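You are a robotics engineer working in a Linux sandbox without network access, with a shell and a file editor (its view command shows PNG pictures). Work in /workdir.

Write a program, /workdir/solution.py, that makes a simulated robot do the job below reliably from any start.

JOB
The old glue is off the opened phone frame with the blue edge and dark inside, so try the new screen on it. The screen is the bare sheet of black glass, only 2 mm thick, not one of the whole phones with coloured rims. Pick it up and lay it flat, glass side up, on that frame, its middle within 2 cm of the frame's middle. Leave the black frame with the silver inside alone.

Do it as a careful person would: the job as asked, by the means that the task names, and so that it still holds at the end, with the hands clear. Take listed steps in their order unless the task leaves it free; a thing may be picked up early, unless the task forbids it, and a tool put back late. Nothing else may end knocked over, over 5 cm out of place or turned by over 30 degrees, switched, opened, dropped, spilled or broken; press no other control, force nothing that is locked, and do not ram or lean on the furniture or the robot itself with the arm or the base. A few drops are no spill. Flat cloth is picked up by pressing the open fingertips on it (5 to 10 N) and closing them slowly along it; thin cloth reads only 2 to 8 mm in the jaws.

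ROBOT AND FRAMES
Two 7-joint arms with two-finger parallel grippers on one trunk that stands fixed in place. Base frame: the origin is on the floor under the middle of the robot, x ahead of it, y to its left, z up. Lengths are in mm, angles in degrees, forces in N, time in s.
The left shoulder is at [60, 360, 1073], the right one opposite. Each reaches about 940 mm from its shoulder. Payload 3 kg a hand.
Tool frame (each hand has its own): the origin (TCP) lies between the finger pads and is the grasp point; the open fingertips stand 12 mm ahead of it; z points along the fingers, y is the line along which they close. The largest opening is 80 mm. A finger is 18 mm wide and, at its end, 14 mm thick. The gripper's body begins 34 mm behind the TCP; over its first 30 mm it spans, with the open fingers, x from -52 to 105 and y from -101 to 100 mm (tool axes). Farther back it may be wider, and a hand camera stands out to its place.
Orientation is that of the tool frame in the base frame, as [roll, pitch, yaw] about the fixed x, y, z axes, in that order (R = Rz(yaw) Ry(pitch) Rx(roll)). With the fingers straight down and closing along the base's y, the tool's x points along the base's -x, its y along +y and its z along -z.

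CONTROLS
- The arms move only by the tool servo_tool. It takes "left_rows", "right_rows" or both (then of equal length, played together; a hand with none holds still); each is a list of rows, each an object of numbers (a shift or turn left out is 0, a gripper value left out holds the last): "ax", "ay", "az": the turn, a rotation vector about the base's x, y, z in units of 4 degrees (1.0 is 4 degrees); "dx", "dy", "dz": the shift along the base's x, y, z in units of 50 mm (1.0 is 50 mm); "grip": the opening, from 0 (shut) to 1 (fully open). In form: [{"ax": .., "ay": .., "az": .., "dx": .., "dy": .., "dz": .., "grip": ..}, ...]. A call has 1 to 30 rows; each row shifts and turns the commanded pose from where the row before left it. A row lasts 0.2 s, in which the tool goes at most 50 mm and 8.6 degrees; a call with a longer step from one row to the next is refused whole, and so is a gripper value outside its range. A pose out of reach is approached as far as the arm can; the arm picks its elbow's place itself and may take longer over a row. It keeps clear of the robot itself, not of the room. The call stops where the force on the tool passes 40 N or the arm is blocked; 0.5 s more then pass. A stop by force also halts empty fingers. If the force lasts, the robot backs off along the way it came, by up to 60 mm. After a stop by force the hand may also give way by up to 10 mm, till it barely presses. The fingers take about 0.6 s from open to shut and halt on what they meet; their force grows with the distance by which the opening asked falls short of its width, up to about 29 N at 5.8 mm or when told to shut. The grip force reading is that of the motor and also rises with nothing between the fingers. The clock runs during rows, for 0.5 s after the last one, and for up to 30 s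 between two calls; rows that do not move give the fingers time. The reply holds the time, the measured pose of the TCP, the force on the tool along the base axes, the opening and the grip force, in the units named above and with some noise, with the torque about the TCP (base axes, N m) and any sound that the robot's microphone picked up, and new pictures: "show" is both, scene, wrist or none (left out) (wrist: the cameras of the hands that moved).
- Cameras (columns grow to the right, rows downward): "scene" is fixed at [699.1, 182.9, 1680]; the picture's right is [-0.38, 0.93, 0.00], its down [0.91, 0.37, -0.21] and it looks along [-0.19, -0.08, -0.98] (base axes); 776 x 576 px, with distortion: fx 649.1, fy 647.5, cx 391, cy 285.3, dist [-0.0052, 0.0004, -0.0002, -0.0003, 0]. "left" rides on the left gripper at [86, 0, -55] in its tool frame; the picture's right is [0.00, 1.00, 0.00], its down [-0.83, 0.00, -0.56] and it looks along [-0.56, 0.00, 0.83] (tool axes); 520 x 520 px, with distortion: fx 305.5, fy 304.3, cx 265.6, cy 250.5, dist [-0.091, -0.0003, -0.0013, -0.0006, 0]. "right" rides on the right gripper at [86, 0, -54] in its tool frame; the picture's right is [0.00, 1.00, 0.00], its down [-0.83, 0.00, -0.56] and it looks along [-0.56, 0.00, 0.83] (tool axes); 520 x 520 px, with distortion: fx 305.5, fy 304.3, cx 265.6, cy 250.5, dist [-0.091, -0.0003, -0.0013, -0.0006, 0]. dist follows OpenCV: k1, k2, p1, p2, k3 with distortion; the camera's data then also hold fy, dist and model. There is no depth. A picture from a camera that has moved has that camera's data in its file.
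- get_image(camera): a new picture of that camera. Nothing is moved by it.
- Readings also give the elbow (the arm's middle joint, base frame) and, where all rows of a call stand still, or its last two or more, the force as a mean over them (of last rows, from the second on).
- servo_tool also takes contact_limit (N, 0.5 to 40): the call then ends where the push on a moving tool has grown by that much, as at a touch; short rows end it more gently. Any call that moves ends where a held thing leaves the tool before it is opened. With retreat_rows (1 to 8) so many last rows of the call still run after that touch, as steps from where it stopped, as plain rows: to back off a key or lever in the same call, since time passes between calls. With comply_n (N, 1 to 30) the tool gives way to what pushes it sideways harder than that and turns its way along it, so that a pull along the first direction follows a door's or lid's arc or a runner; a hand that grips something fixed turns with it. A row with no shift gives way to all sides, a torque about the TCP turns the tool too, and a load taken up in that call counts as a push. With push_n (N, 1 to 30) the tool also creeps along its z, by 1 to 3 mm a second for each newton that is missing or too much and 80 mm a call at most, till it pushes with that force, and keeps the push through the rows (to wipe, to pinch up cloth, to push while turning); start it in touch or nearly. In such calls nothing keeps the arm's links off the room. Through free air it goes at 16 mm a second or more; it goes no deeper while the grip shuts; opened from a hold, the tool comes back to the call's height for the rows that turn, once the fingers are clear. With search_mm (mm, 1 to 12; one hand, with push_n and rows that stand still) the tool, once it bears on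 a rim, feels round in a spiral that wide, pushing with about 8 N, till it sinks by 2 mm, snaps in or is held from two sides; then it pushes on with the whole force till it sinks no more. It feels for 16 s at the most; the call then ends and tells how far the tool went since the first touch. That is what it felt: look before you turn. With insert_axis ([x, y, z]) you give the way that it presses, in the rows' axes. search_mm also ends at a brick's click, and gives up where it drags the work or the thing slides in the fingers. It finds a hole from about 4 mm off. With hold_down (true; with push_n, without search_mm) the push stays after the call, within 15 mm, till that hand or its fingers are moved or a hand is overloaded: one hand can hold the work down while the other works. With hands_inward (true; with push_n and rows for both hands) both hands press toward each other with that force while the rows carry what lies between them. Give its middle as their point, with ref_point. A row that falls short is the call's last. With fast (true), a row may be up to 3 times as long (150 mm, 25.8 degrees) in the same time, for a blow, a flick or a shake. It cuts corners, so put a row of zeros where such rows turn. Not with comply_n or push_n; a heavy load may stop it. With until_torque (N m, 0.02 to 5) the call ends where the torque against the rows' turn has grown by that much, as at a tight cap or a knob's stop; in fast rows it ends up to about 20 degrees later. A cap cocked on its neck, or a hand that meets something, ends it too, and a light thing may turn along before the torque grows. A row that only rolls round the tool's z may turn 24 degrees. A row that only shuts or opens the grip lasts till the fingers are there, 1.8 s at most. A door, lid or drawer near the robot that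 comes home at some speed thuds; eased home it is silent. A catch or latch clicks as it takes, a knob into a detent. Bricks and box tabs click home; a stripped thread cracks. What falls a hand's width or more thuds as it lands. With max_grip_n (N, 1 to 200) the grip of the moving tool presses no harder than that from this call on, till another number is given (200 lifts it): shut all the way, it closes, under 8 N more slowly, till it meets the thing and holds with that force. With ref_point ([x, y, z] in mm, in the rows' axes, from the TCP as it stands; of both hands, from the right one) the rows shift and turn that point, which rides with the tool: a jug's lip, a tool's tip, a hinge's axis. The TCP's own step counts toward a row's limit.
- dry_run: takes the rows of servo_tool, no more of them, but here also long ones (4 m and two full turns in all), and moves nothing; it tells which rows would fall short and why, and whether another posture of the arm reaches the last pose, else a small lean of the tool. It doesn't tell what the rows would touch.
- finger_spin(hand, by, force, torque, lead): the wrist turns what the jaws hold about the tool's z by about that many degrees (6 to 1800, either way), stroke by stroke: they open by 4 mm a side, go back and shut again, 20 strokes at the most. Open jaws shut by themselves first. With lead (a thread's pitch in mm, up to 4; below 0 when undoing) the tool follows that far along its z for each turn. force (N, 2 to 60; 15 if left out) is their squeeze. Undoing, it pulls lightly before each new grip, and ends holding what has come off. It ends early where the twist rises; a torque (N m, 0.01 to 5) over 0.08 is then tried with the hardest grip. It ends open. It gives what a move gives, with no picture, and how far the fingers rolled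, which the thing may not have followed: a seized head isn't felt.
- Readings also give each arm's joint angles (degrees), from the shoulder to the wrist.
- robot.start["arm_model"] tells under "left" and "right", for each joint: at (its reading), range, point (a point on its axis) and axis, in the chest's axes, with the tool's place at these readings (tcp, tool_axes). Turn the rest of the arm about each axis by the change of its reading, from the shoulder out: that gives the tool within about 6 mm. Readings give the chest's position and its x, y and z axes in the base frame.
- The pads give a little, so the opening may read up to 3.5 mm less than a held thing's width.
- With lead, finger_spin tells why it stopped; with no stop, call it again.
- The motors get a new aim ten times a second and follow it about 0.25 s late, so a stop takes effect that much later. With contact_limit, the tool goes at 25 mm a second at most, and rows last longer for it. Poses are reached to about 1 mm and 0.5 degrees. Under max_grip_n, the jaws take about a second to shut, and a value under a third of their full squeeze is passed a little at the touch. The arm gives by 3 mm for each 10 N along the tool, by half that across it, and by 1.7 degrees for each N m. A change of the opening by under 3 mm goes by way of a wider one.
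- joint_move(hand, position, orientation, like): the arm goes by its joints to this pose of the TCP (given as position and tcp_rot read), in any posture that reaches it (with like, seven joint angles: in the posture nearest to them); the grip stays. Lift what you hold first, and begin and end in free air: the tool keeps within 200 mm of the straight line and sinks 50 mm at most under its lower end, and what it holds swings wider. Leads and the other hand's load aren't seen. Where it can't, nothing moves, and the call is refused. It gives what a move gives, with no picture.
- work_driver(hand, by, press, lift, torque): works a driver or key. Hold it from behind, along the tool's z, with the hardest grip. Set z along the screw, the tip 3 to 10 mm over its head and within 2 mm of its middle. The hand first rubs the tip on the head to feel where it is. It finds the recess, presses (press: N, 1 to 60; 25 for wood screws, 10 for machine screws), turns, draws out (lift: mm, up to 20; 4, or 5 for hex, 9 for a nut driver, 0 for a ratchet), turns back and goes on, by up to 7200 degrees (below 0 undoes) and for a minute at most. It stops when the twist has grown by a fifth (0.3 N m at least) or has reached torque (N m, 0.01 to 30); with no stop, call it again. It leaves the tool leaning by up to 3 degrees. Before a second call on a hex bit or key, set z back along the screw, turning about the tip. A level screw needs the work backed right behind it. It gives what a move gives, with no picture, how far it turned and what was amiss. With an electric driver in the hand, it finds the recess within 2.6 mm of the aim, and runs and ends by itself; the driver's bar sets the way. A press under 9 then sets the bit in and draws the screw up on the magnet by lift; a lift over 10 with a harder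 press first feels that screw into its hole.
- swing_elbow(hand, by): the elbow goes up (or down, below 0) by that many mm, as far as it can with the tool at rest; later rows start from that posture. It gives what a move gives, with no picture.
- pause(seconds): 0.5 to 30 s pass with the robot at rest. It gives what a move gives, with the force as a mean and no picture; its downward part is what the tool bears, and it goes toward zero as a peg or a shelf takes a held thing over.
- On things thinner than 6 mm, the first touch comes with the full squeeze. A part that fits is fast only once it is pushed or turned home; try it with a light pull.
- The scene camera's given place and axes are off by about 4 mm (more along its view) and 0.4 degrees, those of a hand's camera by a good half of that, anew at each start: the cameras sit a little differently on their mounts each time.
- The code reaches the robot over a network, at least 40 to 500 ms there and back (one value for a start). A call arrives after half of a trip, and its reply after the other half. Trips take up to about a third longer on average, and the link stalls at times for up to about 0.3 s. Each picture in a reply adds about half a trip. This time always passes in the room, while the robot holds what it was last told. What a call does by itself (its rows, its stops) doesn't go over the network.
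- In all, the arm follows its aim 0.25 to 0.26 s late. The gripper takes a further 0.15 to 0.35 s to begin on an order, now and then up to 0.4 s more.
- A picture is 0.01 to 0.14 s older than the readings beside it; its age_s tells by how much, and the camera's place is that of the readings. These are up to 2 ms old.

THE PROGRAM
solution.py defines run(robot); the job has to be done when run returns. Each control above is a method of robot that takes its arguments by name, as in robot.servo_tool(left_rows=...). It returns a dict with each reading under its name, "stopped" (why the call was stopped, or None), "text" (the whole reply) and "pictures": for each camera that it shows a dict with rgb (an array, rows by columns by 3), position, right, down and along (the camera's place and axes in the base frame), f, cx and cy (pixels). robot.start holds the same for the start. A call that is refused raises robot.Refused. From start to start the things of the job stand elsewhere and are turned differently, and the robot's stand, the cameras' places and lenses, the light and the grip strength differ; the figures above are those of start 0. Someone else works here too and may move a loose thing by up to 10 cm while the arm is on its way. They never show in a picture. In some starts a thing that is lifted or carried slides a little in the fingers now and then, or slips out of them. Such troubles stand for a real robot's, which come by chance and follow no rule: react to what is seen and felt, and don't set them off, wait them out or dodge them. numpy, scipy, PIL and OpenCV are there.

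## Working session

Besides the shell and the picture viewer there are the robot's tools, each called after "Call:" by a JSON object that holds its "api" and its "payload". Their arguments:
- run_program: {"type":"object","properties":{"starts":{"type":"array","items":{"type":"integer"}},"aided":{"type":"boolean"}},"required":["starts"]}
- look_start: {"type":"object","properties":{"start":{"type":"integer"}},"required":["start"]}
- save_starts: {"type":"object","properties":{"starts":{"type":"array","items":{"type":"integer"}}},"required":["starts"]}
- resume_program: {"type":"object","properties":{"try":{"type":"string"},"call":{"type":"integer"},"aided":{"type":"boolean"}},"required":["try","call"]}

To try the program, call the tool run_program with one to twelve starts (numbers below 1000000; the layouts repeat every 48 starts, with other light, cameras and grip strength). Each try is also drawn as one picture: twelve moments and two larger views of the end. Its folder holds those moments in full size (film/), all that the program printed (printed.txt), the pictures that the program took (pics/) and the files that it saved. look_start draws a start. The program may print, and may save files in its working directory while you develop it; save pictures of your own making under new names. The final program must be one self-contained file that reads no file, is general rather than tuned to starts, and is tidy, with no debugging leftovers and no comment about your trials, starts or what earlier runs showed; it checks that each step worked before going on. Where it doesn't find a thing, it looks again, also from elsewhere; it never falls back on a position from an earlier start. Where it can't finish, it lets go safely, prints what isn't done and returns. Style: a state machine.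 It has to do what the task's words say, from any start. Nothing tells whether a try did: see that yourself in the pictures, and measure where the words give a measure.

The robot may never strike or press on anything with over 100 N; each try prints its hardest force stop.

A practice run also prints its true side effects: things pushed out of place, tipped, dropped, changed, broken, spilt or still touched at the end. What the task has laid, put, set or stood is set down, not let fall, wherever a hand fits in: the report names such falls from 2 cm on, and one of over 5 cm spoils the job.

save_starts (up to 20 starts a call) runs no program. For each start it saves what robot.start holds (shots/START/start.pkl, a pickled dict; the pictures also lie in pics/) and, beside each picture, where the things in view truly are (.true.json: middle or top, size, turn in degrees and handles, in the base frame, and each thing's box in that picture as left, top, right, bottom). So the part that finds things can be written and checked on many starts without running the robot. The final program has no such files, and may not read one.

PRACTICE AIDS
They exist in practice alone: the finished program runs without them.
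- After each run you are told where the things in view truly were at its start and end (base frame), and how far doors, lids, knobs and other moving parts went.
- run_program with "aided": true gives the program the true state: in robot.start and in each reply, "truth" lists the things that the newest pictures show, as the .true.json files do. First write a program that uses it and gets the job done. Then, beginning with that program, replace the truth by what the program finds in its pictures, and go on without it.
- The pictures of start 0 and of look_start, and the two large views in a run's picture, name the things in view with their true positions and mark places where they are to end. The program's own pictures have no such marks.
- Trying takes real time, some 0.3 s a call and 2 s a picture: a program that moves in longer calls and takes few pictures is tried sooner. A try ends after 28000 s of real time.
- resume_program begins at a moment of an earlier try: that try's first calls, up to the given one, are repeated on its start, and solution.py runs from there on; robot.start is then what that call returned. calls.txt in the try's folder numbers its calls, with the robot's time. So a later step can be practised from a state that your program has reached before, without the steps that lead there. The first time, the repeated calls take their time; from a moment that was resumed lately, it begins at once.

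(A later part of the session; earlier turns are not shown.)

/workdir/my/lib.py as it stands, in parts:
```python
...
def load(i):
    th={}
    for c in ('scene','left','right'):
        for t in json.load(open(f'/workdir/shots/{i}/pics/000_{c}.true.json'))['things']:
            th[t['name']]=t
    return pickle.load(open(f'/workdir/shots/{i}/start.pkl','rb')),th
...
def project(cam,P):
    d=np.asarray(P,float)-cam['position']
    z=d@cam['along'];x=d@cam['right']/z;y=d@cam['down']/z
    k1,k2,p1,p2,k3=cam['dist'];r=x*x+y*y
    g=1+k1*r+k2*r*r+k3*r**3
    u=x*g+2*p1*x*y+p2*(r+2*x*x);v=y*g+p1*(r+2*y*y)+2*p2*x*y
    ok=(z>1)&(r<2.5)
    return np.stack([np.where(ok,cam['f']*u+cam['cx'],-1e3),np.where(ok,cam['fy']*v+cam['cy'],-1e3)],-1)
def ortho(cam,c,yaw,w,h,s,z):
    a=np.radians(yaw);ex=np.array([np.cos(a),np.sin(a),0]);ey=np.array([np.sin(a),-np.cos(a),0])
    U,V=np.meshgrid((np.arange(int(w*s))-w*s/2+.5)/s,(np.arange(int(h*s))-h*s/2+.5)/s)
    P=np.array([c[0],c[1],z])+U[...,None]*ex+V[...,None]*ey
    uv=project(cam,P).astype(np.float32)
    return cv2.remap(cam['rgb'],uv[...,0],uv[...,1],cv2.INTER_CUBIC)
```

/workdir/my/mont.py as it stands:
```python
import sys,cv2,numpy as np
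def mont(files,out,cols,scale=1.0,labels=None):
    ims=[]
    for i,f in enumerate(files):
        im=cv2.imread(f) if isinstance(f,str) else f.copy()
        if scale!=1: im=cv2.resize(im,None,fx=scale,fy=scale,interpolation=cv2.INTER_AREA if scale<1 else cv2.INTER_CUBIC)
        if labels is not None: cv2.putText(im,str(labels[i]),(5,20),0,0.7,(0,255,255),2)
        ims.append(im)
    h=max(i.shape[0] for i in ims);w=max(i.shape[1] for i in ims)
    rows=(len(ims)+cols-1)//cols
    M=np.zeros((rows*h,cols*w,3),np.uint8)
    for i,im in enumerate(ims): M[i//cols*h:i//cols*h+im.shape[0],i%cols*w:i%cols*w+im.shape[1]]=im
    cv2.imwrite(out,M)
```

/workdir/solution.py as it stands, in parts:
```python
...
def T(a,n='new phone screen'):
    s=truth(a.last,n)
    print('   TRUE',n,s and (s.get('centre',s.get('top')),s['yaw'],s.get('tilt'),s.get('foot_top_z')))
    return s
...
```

Call:
{"api": "run_program", "payload": {"starts": [12,1,10], "aided": true}}

```text
start 12: the program ran to its end; ended at 25 s after 14 calls; force stops 0; side effects: none; picture: runs/005_start12/film.png
truly, at the start (base frame, mm): new phone screen middle [593.0, 211.0, 781.0], turned -45.0 degrees; blue phone frame screen seat top [727.0, 119.0, 789.0], turned -78.0 degrees; grey precision screwdriver middle [482.0, 289.0, 787.0], turned 170.0 degrees; grey screwdriver swivel top middle [540.0, 279.0, 789.0], turned to -0.0 degrees (shut 0.0, open 360.0); silver precision screwdriver middle [477.0, 422.0, 786.0], turned -103.0 degrees; glue remover speed button middle [768.0, 28.0, 807.0], slid to -0.0 (shut 0.0, open 2.0); cleaning toothbrush middle [573.0, 386.0, 786.0], turned -11.0 degrees; electric glue remover middle [773.0, 34.0, 794.0], turned 48.0 degrees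; screen glue tube middle [460.0, 483.0, 790.0], turned -93.0 degrees; silver screwdriver swivel top middle [493.0, 489.0, 789.0], turned to -0.0 degrees (shut 0.0, open 360.0); glue remover power button middle [795.0, 59.0, 807.0], slid to -0.0 (shut 0.0, open 2.0); SIM card middle [623.0, 415.0, 781.0], turned -45.0 degrees; dirty cleaning rag middle [562.0, 482.0, 782.0], its own corners [[508.0, 552.0, 780.0], [545.0, 397.0, 780.0], [578.0, 404.0, 783.0], [539.0, 556.0, 781.0]], 71% lying open; charging board middle [613.0, 449.0, 782.0], turned -45.0 degrees; phone middle [343.0, 499.0, 784.0], turned -37.0 degrees; blue phone frame middle [727.0, 119.0, 786.0], turned -78.0 degrees
truly, at the end (base frame, mm): new phone screen middle [727.0, 119.0, 791.0], turned -78.0 degrees; blue phone frame screen seat top [727.0, 119.0, 789.0], turned -78.0 degrees; blue phone frame middle [727.0, 119.0, 786.0], turned -78.0 degrees; work mat middle [745.0, 120.0, 781.0], turned -45.0 degrees; glue remover power button middle [795.0, 59.0, 807.0], slid to -0.0 (shut 0.0, open 2.0); glue remover speed button middle [768.0, 28.0, 807.0], slid to -0.0 (shut 0.0, open 2.0); electric glue remover middle [773.0, 34.0, 794.0], turned 48.0 degrees; earth clip middle [735.0, 210.0, 783.0], turned -25.0 degrees; glue remover rod middle [842.0, 111.0, 794.0], turned to 0.0 degrees (shut 0.0, open 360.0); tweezers spring leg middle [807.0, 247.0, 785.0], turned to -0.0 degrees (shut 0.0, open 3.0); steel tweezers middle [806.0, 250.0, 781.0], turned -74.0 degrees; red rubber band middle [917.0, 106.0, 781.0]; peeled screen film middle [901.0, 34.0, 780.0], its own corners [[816.0, 14.0, 780.0], [856.0, -38.0, 780.0], [992.0, 52.0, 780.0], [944.0, 105.0, 781.0]], 100% lying open; orange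 rubber band middle [755.0, 324.0, 781.0]; orange rubber band middle [728.0, 334.0, 782.0]; green rubber band middle [735.0, 349.0, 784.0]
truly, parts that move: grey screwdriver swivel top turns from 0 (shut) to 360 (open) degrees: -0 at the start, -0 to -0 on the way, -0 at the end; glue remover speed button slides from 0 (shut) to 2 (open) mm: -0 at the start, -0 to -0 on the way, -0 at the end; silver screwdriver swivel top turns from 0 (shut) to 360 (open) degrees: -0 at the start, -0 to -0 on the way, -0 at the end; glue remover power button slides from 0 (shut) to 2 (open) mm: -0 at the start, -0 to -0 on the way, -0 at the end; tweezers spring leg turns from 0 (shut) to 3 (open) degrees: -0 at the start, -0 to -0 on the way, -0 at the end; glue remover rod turns from 0 (shut) to 360 (open) degrees: 0 at the start, 0 to 0 on the way, 0 at the end

go t 3.8 [591.7, 212.6, 853.6] [179.9, 0.1, -135.0] F [-0.7, 0.0, 1.1] T [0.0, 0.03, -0.02] o 80.1 g 0.0 None
   TRUE new phone screen ([593.0, 211.0, 781.0], -45.0, 0, [780.0, 782.0])
go t 5.3 [593.2, 210.4, 805.7] [179.9, 0.0, -135.0] F [-0.3, -0.4, 0.4] T [-0.01, 0.04, -0.03] o 80.1 g 0.0 None
   TRUE new phone screen ([593.0, 211.0, 781.0], -45.0, 0, [780.0, 782.0])
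gap 37.80459999999999
go t 6.5 [593.8, 211.9, 798.2] [179.9, 0.0, -134.9] F [-0.2, 0.0, -0.4] T [0.0, 0.0, -0.01] o 80.1 g 0.2 None
touch t 8.5 [594.2, 211.3, 792.4] [-179.8, -0.1, -135.0] F [0.1, 0.8, 0.0] T [-0.01, 0.01, 0.05] o 80.1 g 0.0 stopped in row 5 (left hand): the force on the tool changed by as much as was asked; the commanded pose now lies on the row's line, as far along as the tool got
still t 10.0 [594.2, 211.3, 792.5] [-179.7, -0.1, -135.0] F [0.2, 0.6, 0.8] T [0.01, 0.02, 0.0] o 80.1 g 0.0 None
close t 11.9 [594.1, 211.3, 792.5] [-179.7, -0.1, -135.0] F [0.2, 0.3, 0.5] T [-0.03, 0.01, -0.05] o 70.4 g 18.4 None
still t 13.4 [594.1, 211.3, 792.5] [-179.7, -0.1, -135.0] F [1.0, -0.3, 1.3] T [0.01, -0.03, 0.0] o 70.4 g 18.1 None
   TRUE new phone screen ([593.0, 210.0, 781.0], -45.0, 0, [780.0, 782.0])
go t 15.2 [592.7, 211.3, 809.6] [-179.7, -0.1, -135.0] F [0.0, -1.4, -1.2] T [0.02, -0.01, 0.0] o 70.4 g 18.1 None
   TRUE new phone screen ([592.0, 210.0, 798.0], -45.0, 0, [797.0, 799.0])
   TRUE blue phone frame screen seat ([727.0, 119.0, 789.0], -78.0, None, None)
go t 18.5 [726.9, 117.7, 808.9] [179.8, 0.3, -167.9] F [-0.1, -0.6, -1.0] T [0.02, -0.01, -0.03] o 70.4 g 17.9 None
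   TRUE new phone screen ([725.0, 117.0, 797.0], -78.0, 1, [796.0, 799.0])
go t 19.7 [726.9, 118.5, 807.2] [180.0, -0.4, -168.4] F [-0.3, -0.8, -0.6] T [0.04, 0.0, 0.03] o 70.4 g 18.5 None
touch t 21.7 [728.2, 118.9, 802.6] [179.9, 0.1, -167.9] F [0.1, -0.6, 1.5] T [0.02, -0.06, -0.01] o 70.4 g 17.8 stopped in row 5 (left hand): the force on the tool changed by as much as was asked; the commanded pose now lies on the row's line, as far along as the tool got
   TRUE new phone screen ([727.0, 119.0, 791.0], -78.0, 0, [790.0, 792.0])
open t 23.2 [728.2, 118.9, 802.6] [179.9, 0.1, -167.9] F [0.0, 0.2, 0.1] T [0.0, -0.03, 0.04] o 80.3 g 0.1 None
go t 25.0 [724.6, 119.8, 901.3] [179.9, 0.1, -167.9] F [0.9, -0.2, 0.0] T [-0.06, -0.04, -0.01] o 80.3 g 0.0 None
   TRUE new phone screen ([727.0, 119.0, 791.0], -78.0, 0, [790.0, 792.0])
   TRUE blue phone frame ([727.0, 119.0, 786.0], -78.0, 0, [782.0, 791.0])

start 1: the program ran to its end; ended at 30 s after 20 calls; force stops 0; side effects: none; picture: runs/005_start1/film.png
truly, at the start (base frame, mm): new phone screen middle [610.0, 184.0, 781.0], turned -45.0 degrees; blue phone frame screen seat top [727.0, 119.0, 789.0], turned -78.0 degrees; silver precision screwdriver middle [477.0, 422.0, 786.0], turned -103.0 degrees; cleaning toothbrush middle [573.0, 386.0, 786.0], turned -11.0 degrees; grey precision screwdriver middle [482.0, 289.0, 787.0], turned 170.0 degrees; silver screwdriver swivel top middle [493.0, 489.0, 789.0], turned to -0.0 degrees (shut 0.0, open 360.0); grey screwdriver swivel top middle [540.0, 279.0, 789.0], turned to -0.0 degrees (shut 0.0, open 360.0); screen glue tube middle [460.0, 483.0, 790.0], turned -93.0 degrees; vibration motor middle [602.0, 424.0, 782.0], turned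 -45.0 degrees; dirty cleaning rag middle [562.0, 482.0, 782.0], its own corners [[508.0, 552.0, 780.0], [545.0, 397.0, 780.0], [578.0, 404.0, 783.0], [539.0, 556.0, 781.0]], 71% lying open; charging board middle [613.0, 449.0, 782.0], turned -45.0 degrees; pink rubber band middle [592.0, 480.0, 785.0]; SIM card middle [623.0, 415.0, 781.0], turned -45.0 degrees; pink rubber band middle [590.0, 485.0, 783.0]; phone back cover middle [619.0, 472.0, 781.0], turned -20.0 degrees; stretched orange rubber band middle [662.0, 439.0, 788.0]
truly, at the end (base frame, mm): new phone screen middle [726.0, 119.0, 791.0], turned -78.0 degrees; blue phone frame screen seat top [727.0, 119.0, 789.0], turned -78.0 degrees; blue phone frame middle [727.0, 119.0, 786.0], turned -78.0 degrees; work mat middle [745.0, 120.0, 781.0], turned -45.0 degrees; glue remover power button middle [795.0, 59.0, 807.0], slid to -0.0 (shut 0.0, open 2.0); glue remover speed button middle [768.0, 28.0, 807.0], slid to -0.0 (shut 0.0, open 2.0); electric glue remover middle [773.0, 34.0, 794.0], turned 48.0 degrees; earth clip middle [735.0, 210.0, 783.0], turned -25.0 degrees; glue remover rod middle [842.0, 111.0, 794.0], turned to 0.0 degrees (shut 0.0, open 360.0); tweezers spring leg middle [807.0, 247.0, 785.0], turned to -0.0 degrees (shut 0.0, open 3.0); steel tweezers middle [806.0, 250.0, 781.0], turned -74.0 degrees; red rubber band middle [917.0, 106.0, 781.0]; peeled screen film middle [901.0, 34.0, 780.0], its own corners [[816.0, 14.0, 780.0], [856.0, -38.0, 780.0], [992.0, 52.0, 780.0], [944.0, 105.0, 781.0]], 100% lying open; orange rubber band middle [755.0, 324.0, 781.0]; orange rubber band middle [728.0, 334.0, 782.0]; green rubber band middle [735.0, 349.0, 784.0]
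truly, parts that move: silver screwdriver swivel top turns from 0 (shut) to 360 (open) degrees: -0 at the start, -0 to -0 on the way, -0 at the end; grey screwdriver swivel top turns from 0 (shut) to 360 (open) degrees: -0 at the start, -0 to -0 on the way, -0 at the end; glue remover speed button slides from 0 (shut) to 2 (open) mm: -0 at the start, -0 to -0 on the way, -0 at the end; tweezers spring leg turns from 0 (shut) to 3 (open) degrees: -0 at the start, -0 to -0 on the way, -0 at the end; glue remover power button slides from 0 (shut) to 2 (open) mm: -0 at the start, -0 to -0 on the way, -0 at the end; glue remover rod turns from 0 (shut) to 360 (open) degrees: 0 at the start, 0 to 0 on the way, 0 at the end
0] o 23.9 g 0.1 None
   TRUE new phone screen ([596.0, 199.0, 781.0], -45.0, 0, [780.0, 782.0])
go t 12.4 [595.5, 200.6, 806.6] [179.7, -0.1, -134.9] F [0.7, 1.0, -0.2] T [-0.02, -0.02, -0.02] o 23.8 g 0.0 None
open t 13.8 [595.3, 199.8, 806.3] [179.6, -0.2, -135.0] F [0.3, -0.2, -0.1] T [-0.01, 0.0, 0.02] o 80.2 g 0.1 None
   TRUE new phone screen ([596.0, 199.0, 781.0], -45.0, 0, [780.0, 782.0])
go t 14.6 [596.0, 198.9, 798.6] [-179.9, 0.0, -135.0] F [0.7, -0.5, 1.5] T [-0.01, -0.04, 0.0] o 80.2 g 0.1 None
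touch t 16.6 [595.9, 199.0, 792.3] [-179.9, 0.0, -135.0] F [0.5, 0.1, 0.7] T [0.03, -0.04, 0.02] o 80.2 g 0.1 stopped in row 8 (left hand): the force on the tool changed by as much as was asked; the commanded pose now lies on the row's line, as far along as the tool got
still t 17.8 [595.9, 199.0, 792.3] [-179.9, 0.0, -135.0] F [-0.3, -0.5, 0.3] T [0.0, 0.03, -0.02] o 80.2 g 0.1 None
close t 19.2 [595.9, 199.0, 792.3] [-179.9, 0.0, -135.0] F [1.0, 0.0, -0.4] T [0.01, 0.03, 0.04] o 70.3 g 19.2 None
still t 20.3 [595.9, 199.0, 792.3] [-179.9, 0.0, -135.0] F [-0.4, -0.2, -0.4] T [0.0, 0.06, -0.03] o 70.3 g 18.4 None
   TRUE new phone screen ([596.0, 199.0, 781.0], -45.0, 0, [780.0, 782.0])
go t 21.7 [596.7, 199.1, 810.3] [-179.9, 0.0, -135.0] F [-0.2, 0.4, 0.4] T [-0.01, 0.0, 0.03] o 70.3 g 18.7 None
   TRUE new phone screen ([596.0, 199.0, 799.0], -45.0, 0, [798.0, 800.0])
   TRUE blue phone frame screen seat ([727.0, 119.0, 789.0], -78.0, None, None)
go t 24.5 [726.1, 118.3, 811.2] [179.9, 0.2, -167.9] F [-1.0, -0.2, -0.5] T [0.0, 0.0, -0.02] o 70.3 g 18.4 None
   TRUE new phone screen ([726.0, 118.0, 800.0], -78.0, 0, [798.0, 801.0])
go t 25.2 [726.7, 119.2, 808.0] [179.9, 0.1, -168.4] F [-0.8, -0.3, 0.1] T [0.0, 0.03, -0.04] o 70.3 g 18.2 None
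touch t 27.1 [726.9, 119.0, 802.7] [179.9, 0.1, -167.9] F [0.0, 0.2, -0.8] T [-0.02, 0.0, 0.02] o 70.3 g 18.3 stopped in row 6 (left hand): the force on the tool changed by as much as was asked; the commanded pose now lies on the row's line, as far along as the tool got
   TRUE new phone screen ([726.0, 119.0, 791.0], -78.0, 0, [790.0, 792.0])
open t 28.2 [726.8, 119.0, 802.7] [179.9, 0.1, -167.9] F [0.7, 0.5, -0.7] T [0.01, 0.0, 0.01] o 79.9 g 0.0 None
go t 29.8 [727.8, 119.1, 903.7] [179.9, 0.1, -167.9] F [0.3, -0.2, -0.7] T [-0.02, 0.02, 0.03] o 79.9 g 0.1 None
   TRUE new phone screen ([726.0, 119.0, 791.0], -78.0, 0, [790.0, 792.0])
   TRUE blue phone frame ([727.0, 119.0, 786.0], -78.0, 0, [782.0, 791.0])

start 10: the program ran to its end; ended at 20 s after 14 calls; force stops 0; side effects: none; picture: runs/005_start10/film.png
truly, at the start (base frame, mm): new phone screen middle [640.0, 261.0, 781.0], turned -45.0 degrees; blue phone frame screen seat top [762.0, 154.0, 789.0], turned -78.0 degrees; grey precision screwdriver middle [517.0, 325.0, 787.0], turned 170.0 degrees; grey screwdriver swivel top middle [575.0, 314.0, 789.0], turned to -0.0 degrees (shut 0.0, open 360.0); glue remover speed button middle [803.0, 63.0, 807.0], slid to -0.0 (shut 0.0, open 2.0); silver precision screwdriver middle [512.0, 458.0, 786.0], turned -103.0 degrees; electric glue remover middle [809.0, 70.0, 794.0], turned 48.0 degrees; screen glue tube middle [495.0, 518.0, 790.0], turned -93.0 degrees; cleaning toothbrush middle [608.0, 421.0, 786.0], turned -11.0 degrees; phone middle [378.0, 534.0, 784.0], turned -37.0 degrees; silver screwdriver swivel top middle [528.0, 524.0, 789.0], turned to -0.0 degrees (shut 0.0, open 360.0); glue remover power button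 middle [831.0, 94.0, 807.0], slid to -0.0 (shut 0.0, open 2.0); blue phone frame middle [762.0, 154.0, 786.0], turned -78.0 degrees; dirty cleaning rag middle [597.0, 517.0, 782.0], its own corners [[543.0, 587.0, 780.0], [580.0, 432.0, 780.0], [613.0, 439.0, 783.0], [575.0, 592.0, 781.0]], 71% lying open; black phone frame middle [938.0, -43.0, 784.0], turned -45.0 degrees; SIM card middle [659.0, 450.0, 781.0], turned -45.0 degrees
truly, at the end (base frame, mm): new phone screen middle [762.0, 153.0, 791.0], turned -78.0 degrees; blue phone frame screen seat top [762.0, 154.0, 789.0], turned -78.0 degrees; blue phone frame middle [762.0, 154.0, 786.0], turned -78.0 degrees; work mat middle [780.0, 155.0, 781.0], turned -45.0 degrees; glue remover power button middle [831.0, 94.0, 807.0], slid to -0.0 (shut 0.0, open 2.0); glue remover speed button middle [803.0, 63.0, 807.0], slid to -0.0 (shut 0.0, open 2.0); electric glue remover middle [809.0, 70.0, 794.0], turned 48.0 degrees; earth clip middle [771.0, 246.0, 783.0], turned -25.0 degrees; glue remover rod middle [877.0, 146.0, 794.0], turned to 0.0 degrees (shut 0.0, open 360.0); tweezers spring leg middle [843.0, 282.0, 785.0], turned to -0.0 degrees (shut 0.0, open 3.0); steel tweezers middle [842.0, 286.0, 781.0], turned -74.0 degrees; red rubber band middle [952.0, 141.0, 781.0]; peeled screen film middle [936.0, 69.0, 780.0], its own corners [[851.0, 49.0, 780.0], [892.0, -3.0, 780.0], [1027.0, 87.0, 780.0], [979.0, 140.0, 781.0]], 100% lying open; orange rubber band middle [790.0, 359.0, 781.0]; orange rubber band middle [763.0, 370.0, 782.0]; green rubber band middle [770.0, 384.0, 784.0]
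truly, parts that move: grey screwdriver swivel top turns from 0 (shut) to 360 (open) degrees: -0 at the start, -0 to -0 on the way, -0 at the end; glue remover speed button slides from 0 (shut) to 2 (open) mm: -0 at the start, -0 to -0 on the way, -0 at the end; silver screwdriver swivel top turns from 0 (shut) to 360 (open) degrees: -0 at the start, -0 to -0 on the way, -0 at the end; glue remover power button slides from 0 (shut) to 2 (open) mm: -0 at the start, -0 to -0 on the way, -0 at the end; tweezers spring leg turns from 0 (shut) to 3 (open) degrees: -0 at the start, -0 to -0 on the way, -0 at the end; glue remover rod turns from 0 (shut) to 360 (open) degrees: 0 at the start, 0 to 0 on the way, 0 at the end
None
go t 3.5 [641.1, 262.1, 850.9] [179.8, 0.2, -135.4] F [0.0, 0.0, 0.1] T [-0.02, 0.04, 0.01] o 80.0 g 0.0 None
   TRUE new phone screen ([640.0, 261.0, 781.0], -45.0, 0, [780.0, 782.0])
go t 4.5 [638.7, 260.9, 807.5] [-179.8, -0.2, -134.8] F [-0.5, 0.9, 0.6] T [0.03, -0.02, 0.0] o 80.0 g 0.0 None
   TRUE new phone screen ([640.0, 261.0, 781.0], -45.0, 0, [780.0, 782.0])
gap 39.925899999999984
go t 5.5 [640.0, 261.3, 797.5] [179.8, 0.0, -134.8] F [-0.2, 0.4, -0.3] T [0.01, 0.01, -0.03] o 80.0 g 0.1 None
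touch t 7.2 [640.8, 260.2, 792.6] [179.8, 0.0, -135.2] F [-0.1, -0.3, 0.3] T [-0.04, -0.02, 0.01] o 80.0 g 0.0 stopped in row 6 (left hand): the force on the tool changed by as much as was asked; the commanded pose now lies on the row's line, as far along as the tool got
still t 8.3 [640.8, 260.2, 792.6] [179.8, 0.0, -135.2] F [-0.3, 0.0, -0.3] T [0.01, -0.04, 0.02] o 80.0 g 0.0 None
close t 9.9 [640.8, 260.2, 792.7] [179.9, 0.0, -135.2] F [0.6, -1.0, -0.2] T [0.01, -0.04, 0.01] o 70.0 g 20.6 None
still t 11.1 [640.8, 260.2, 792.7] [179.9, 0.0, -135.2] F [0.5, -0.1, -0.1] T [0.01, 0.01, 0.0] o 70.0 g 20.0 None
   TRUE new phone screen ([641.0, 260.0, 781.0], -45.0, 0, [780.0, 782.0])
go t 12.4 [640.0, 260.3, 810.4] [179.8, 0.0, -135.2] F [-0.5, -0.1, 0.0] T [-0.01, 0.02, 0.01] o 70.0 g 20.7 None
   TRUE new phone screen ([640.0, 260.0, 799.0], -45.0, 0, [798.0, 800.0])
   TRUE blue phone frame screen seat ([762.0, 154.0, 789.0], -78.0, None, None)
go t 15.2 [762.5, 154.8, 810.1] [-179.7, 0.1, -167.4] F [0.3, 0.5, 0.0] T [0.0, 0.01, 0.0] o 70.0 g 20.8 None
   TRUE new phone screen ([762.0, 155.0, 799.0], -77.0, 0, [797.0, 800.0])
go t 16.0 [762.1, 153.9, 808.0] [-179.7, 0.1, -168.3] F [0.6, 0.4, -0.1] T [-0.03, 0.04, -0.02] o 70.0 g 20.5 None
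touch t 17.7 [762.2, 153.2, 802.7] [179.9, 0.0, -168.3] F [-0.6, -0.8, 0.3] T [-0.05, -0.02, 0.01] o 70.0 g 20.8 stopped in row 6 (left hand): the force on the tool changed by as much as was asked; the commanded pose now lies on the row's line, as far along as the tool got
   TRUE new phone screen ([762.0, 153.0, 791.0], -78.0, 0, [790.0, 792.0])
open t 18.7 [762.2, 153.2, 802.7] [179.9, 0.0, -168.3] F [-1.2, 0.2, -0.6] T [0.05, -0.02, 0.03] o 79.8 g 0.1 None
go t 20.2 [762.7, 152.4, 901.6] [180.0, -0.2, -167.8] F [0.5, -0.2, 0.0] T [0.0, -0.02, 0.03] o 79.8 g 0.0 None
   TRUE new phone screen ([762.0, 153.0, 791.0], -78.0, 0, [790.0, 792.0])
   TRUE blue phone frame ([762.0, 154.0, 786.0], -78.0, 0, [782.0, 791.0])
```

```bash
cd /workdir; cut -c1-150 runs/005_start1/printed.txt | sed -n 1,15p; python3 -c "
import sys,glob; sys.path.insert(0,'my')
from mont import *
fs=sorted(glob.glob('runs/005_start1/pics/*_left.png'))[1:]
mont(fs,'my/a.png',4,0.9,[f[-12:-9] for f in fs])
"
```

```text
   TRUE new phone screen ([610.0, 184.0, 781.0], -45.0, 0, [780.0, 782.0])
go t 2.0 [610.9, 182.4, 942.4] [-180.0, 0.1, -134.6] F [-0.1, 0.4, 0.5] T [0.02, -0.01, -0.02] o 79.6 g 0.0 None
go t 3.1 [609.1, 183.8, 852.5] [-179.9, 0.0, -135.4] F [0.5, -0.7, 0.0] T [-0.03, 0.0, 0.01] o 79.6 g 0.0 None
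   TRUE new phone screen ([610.0, 184.0, 781.0], -45.0, 0, [780.0, 782.0])
go t 4.1 [609.1, 185.5, 806.7] [-179.9, -0.1, -134.9] F [-1.0, 1.3, 0.2] T [-0.03, -0.05, -0.02] o 79.6 g 0.1 None
   TRUE new phone screen ([610.0, 184.0, 781.0], -45.0, 0, [780.0, 782.0])
gap 6.6921999999999855
close t 5.5 [609.2, 185.4, 806.4] [-179.9, -0.1, -134.9] F [-0.3, -0.7, -0.5] T [0.03, 0.03, 0.0] o 24.1 g 0.1 None
touch t 7.8 [610.5, 184.1, 794.3] [-179.9, -0.1, -134.9] F [0.2, -0.5, -0.3] T [-0.01, -0.01, 0.0] o 24.1 g 0.1 stopped in row 8 (left hand): the forc
push t 9.3 [610.8, 184.0, 794.2] [-179.9, 0.0, -134.9] F [-1.2, 0.1, 4.3] T [0.02, 0.03, 0.02] o 24.2 g 0.2 None
   TRUE new phone screen ([610.0, 184.0, 781.0], -45.0, 0, [780.0, 782.0])
drag t 11.5 [596.2, 199.5, 794.2] [-179.9, 0.0, -134.9] F [0.8, -1.4, 4.7] T [0.01, 0.03, 0.0] o 23.9 g 0.1 None
   TRUE new phone screen ([596.0, 199.0, 781.0], -45.0, 0, [780.0, 782.0])
go t 12.4 [595.5, 200.6, 806.6] [179.7, -0.1, -134.9] F [0.7, 1.0, -0.2] T [-0.02, -0.02, -0.02] o 23.8 g 0.0 None
open t 13.8 [595.3, 199.8, 806.3] [179.6, -0.2, -135.0] F [0.3, -0.2, -0.1] T [-0.01, 0.0, 0.02] o 80.2 g 0.1 None
```

View /workdir/my/a.png

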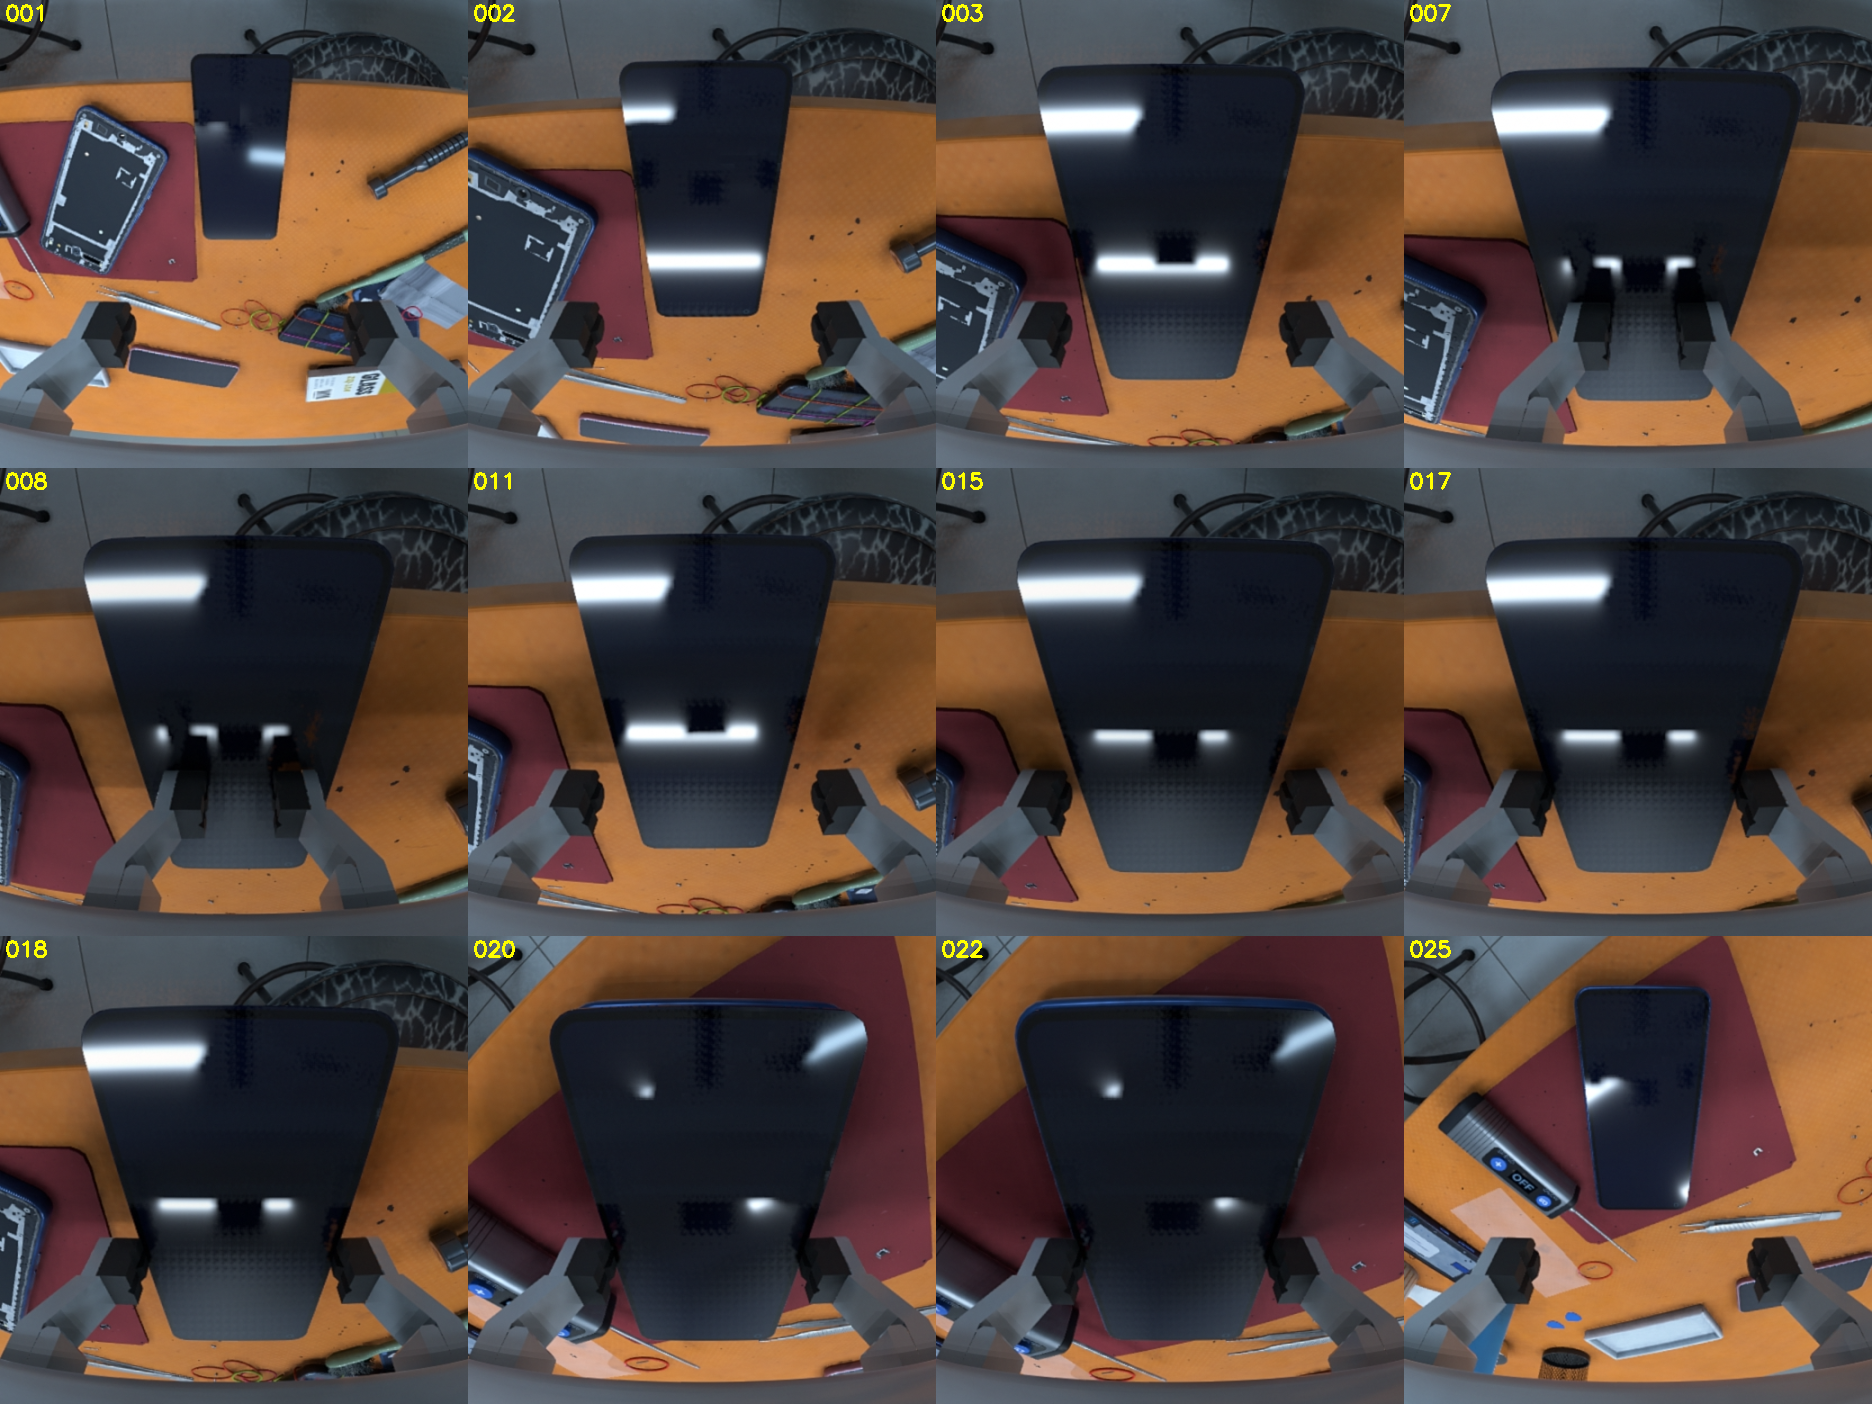

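```bash
cd /workdir; cat > my/look.py <<'E'
import sys; sys.path.insert(0,'my')
from mont import *; from lib import *
ims=[]
rel={'green':([-384,380],-37),'black':([176,-197],-45),'frame':([0,0],-78),'band':([-50,327],-156),'pink':([150,245],-110)}
for n,(r,y) in rel.items():
    k=0
    for i in range(60):
        d,th=load(i); f=np.array(th['blue phone frame screen seat']['top']); c=f+[r[0],r[1],0]
        cam=d['pictures']['scene']; uv=project(cam,c)
        if 50<uv[0]<726 and 40<uv[1]<536:
            ims.append(ortho(cam,c,y,110,190,1.6,787)[:,:,::-1]); k+=1
            if k==10: break
    ims+= [np.zeros_like(ims[0])]*(10-k)
mont(ims,'my/a.png',10)
for i in range(0,60,4):
    d,th=load(i); f=np.array(th['blue phone frame screen seat']['top']); s=np.array(th['new phone screen']['centre'])
    cam=d['pictures']['scene']
    g=lambda c: np.median(ortho(cam,c,0,10,10,1,782).reshape(-1,3),0)
    print(i,'table',g(f+[-30,170,0]),'mat',g(f+[-15,65,0]),'screen',g(s),'frame',g(f))
E
python3 my/look.py
```

```text
0 table [196. 151.  89.] mat [122.  67.  88.] screen [19. 30. 56.] frame [44. 64. 86.]
4 table [220. 151.  84.] mat [131.  64.  79.] screen [23. 30. 54.] frame [45. 58. 74.]
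8 table [182. 122.  62.] mat [108.  52.  62.] screen [17. 22. 42.] frame [35. 47. 58.]
12 table [186. 123.  65.] mat [112.  52.  64.] screen [14.5 21.  44. ] frame [36. 46. 60.]
16 table [208. 133.  69.] mat [126.5  57.   69. ] screen [30. 36. 54.] frame [43. 52. 65.]
20 table [197. 134.  73.] mat [117.  57.  68.] screen [40. 48. 62.] frame [43. 53. 65.]
24 table [196. 133.  72.] mat [117.5  57.   70. ] screen [247. 254. 255.] frame [44. 56. 68.]
28 table [216. 141.  70.] mat [130.  60.  72.] screen [21. 28. 48.] frame [45. 56. 70.]
32 table [192. 137.  80.] mat [115.  59.  76.] screen [119. 141. 168.] frame [45. 59. 77.]
36 table [205. 142.  80.] mat [122.  61.  76.] screen [ 72.5  84.  104.5] frame [49. 61. 78.]
40 table [200.5 136.   72.5] mat [121.  60.  72.] screen [65. 75. 92.] frame [47. 59. 72.]
44 table [204. 141.  82.] mat [124.  62.  77.] screen [51. 61. 79.] frame [46. 58. 74.]
48 table [206. 139.  73.] mat [126.  62.  74.] screen [20. 27. 47.] frame [48. 60. 75.]
52 table [192. 130.  68.] mat [114.  54.  66.] screen [17. 24. 44.] frame [37. 49. 62.]
56 table [214. 148.  82.] mat [128.  63.  81.] screen [25. 32. 57.] frame [48. 62. 80.]
```

View /workdir/my/a.png

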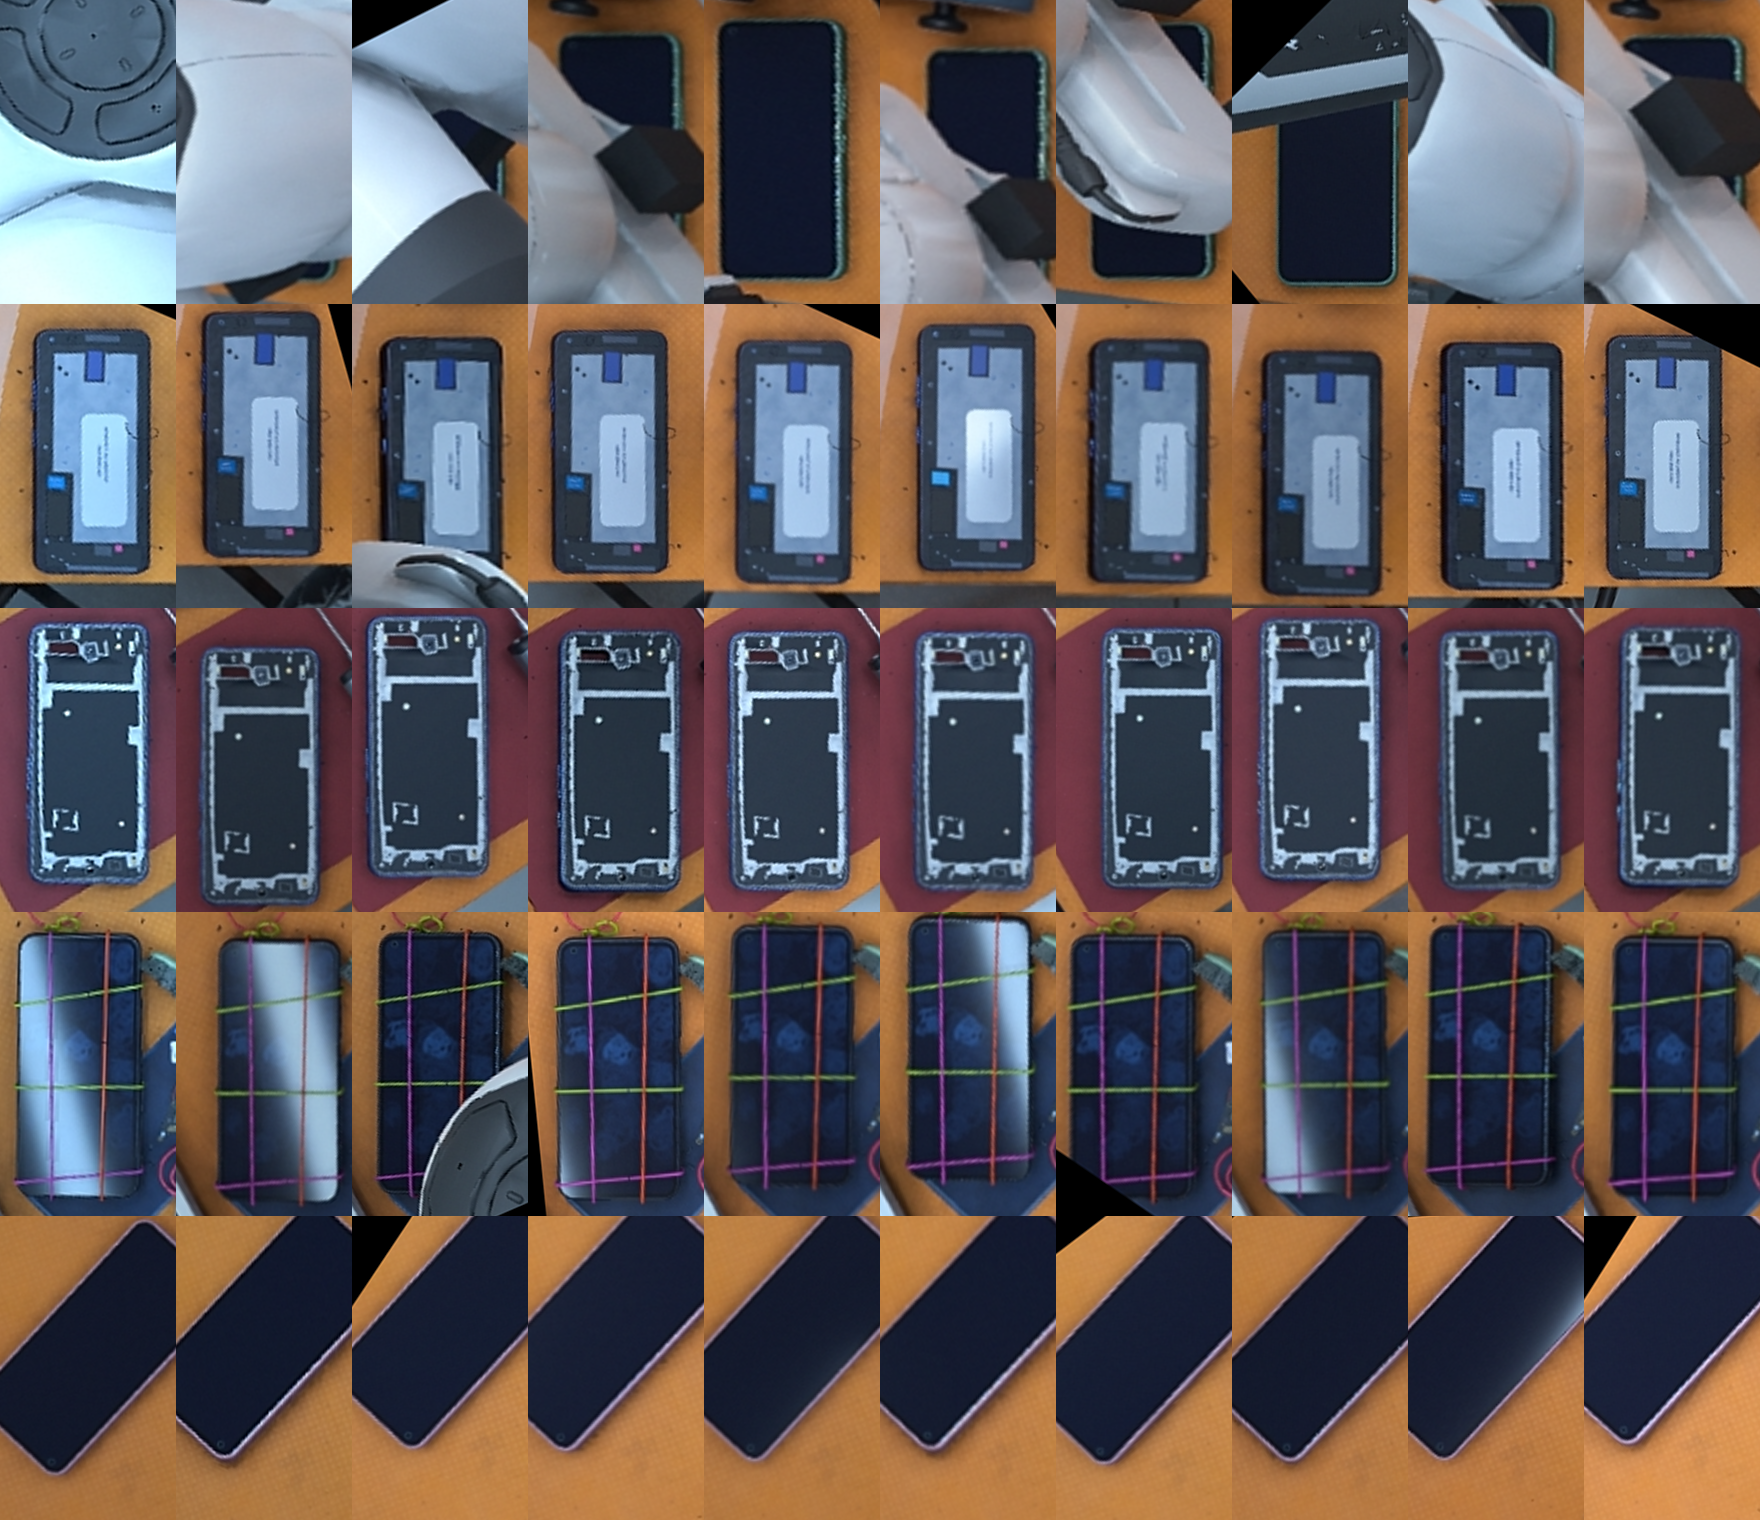

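```bash
cd /workdir; cat > my/fing.py <<'E'
import sys; sys.path.insert(0,'my')
from mont import *; from lib import *
from scipy.spatial.transform import Rotation as Rot
ims=[]
for i in range(60):
    d,th=load(i); cam=d['pictures']['left']
    R=Rot.from_euler('xyz',d['left_tcp_rot'],degrees=True).as_matrix(); p=np.array(d['left_position'])
    if i<12: print(i,np.round(R.T@(cam['position']-p),1),np.round(R.T@cam['along'],3),cam['f'],cam['cx'],cam['cy'],cam['dist'][0],d['left_opening'])
    s=5
    Y,X=np.meshgrid(np.arange(-62,62,1/s),np.arange(22,-42,-1/s))
    P=p+np.stack([X,Y,np.full_like(X,12)],-1)@R.T
    uv=project(cam,P).astype(np.float32)
    im=cv2.remap(cam['rgb'],uv[...,0],uv[...,1],cv2.INTER_CUBIC)[:,:,::-1]
    im=(255*(im/255)**0.6).astype(np.uint8).copy()
    for y in (-40,40): cv2.line(im,((y+62)*s,0),((y+62)*s,400),(0,255,0),1)
    cv2.line(im,(0,13*s),(700,13*s),(0,255,0),1)
    ims.append(im)
mont(ims[:15],'my/a.png',3,1,range(15))
E
python3 my/fing.py
```

```text
0 [ 85.4   1.  -55.1] [-0.563 -0.     0.826] 305.5 265.6 250.5 -0.091 79.9
1 [ 84.8  -0.6 -55.1] [-0.562  0.001  0.827] 305.5 265.6 250.5 -0.091 79.6
2 [ 86.3  -0.3 -55. ] [-0.563  0.     0.827] 305.5 265.6 250.5 -0.091 79.9
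3 [ 86.5   0.1 -54.6] [-0.562 -0.     0.827] 305.5 265.6 250.5 -0.091 80.2
4 [ 84.8  -0.1 -55. ] [-0.562  0.001  0.827] 305.5 265.6 250.5 -0.091 80.4
5 [ 84.9   0.6 -55.2] [-0.562  0.001  0.827] 305.5 265.6 250.5 -0.091 79.9
6 [ 84.7  -0.1 -55.1] [-0.562 -0.     0.827] 305.5 265.6 250.5 -0.091 80.2
7 [ 84.5   0.1 -55.3] [-0.562 -0.     0.827] 305.5 265.6 250.5 -0.091 80.0
8 [ 84.7   0.2 -55.1] [-0.563  0.     0.826] 305.5 265.6 250.5 -0.091 80.1
9 [ 86.1   0.6 -55.1] [-0.563 -0.     0.826] 305.5 265.6 250.5 -0.091 80.0
10 [ 86.   -1.  -54.9] [-0.562  0.001  0.827] 305.5 265.6 250.5 -0.091 80.0
11 [ 84.9   0.8 -55.1] [-0.563 -0.001  0.826] 305.5 265.6 250.5 -0.091 79.9
```

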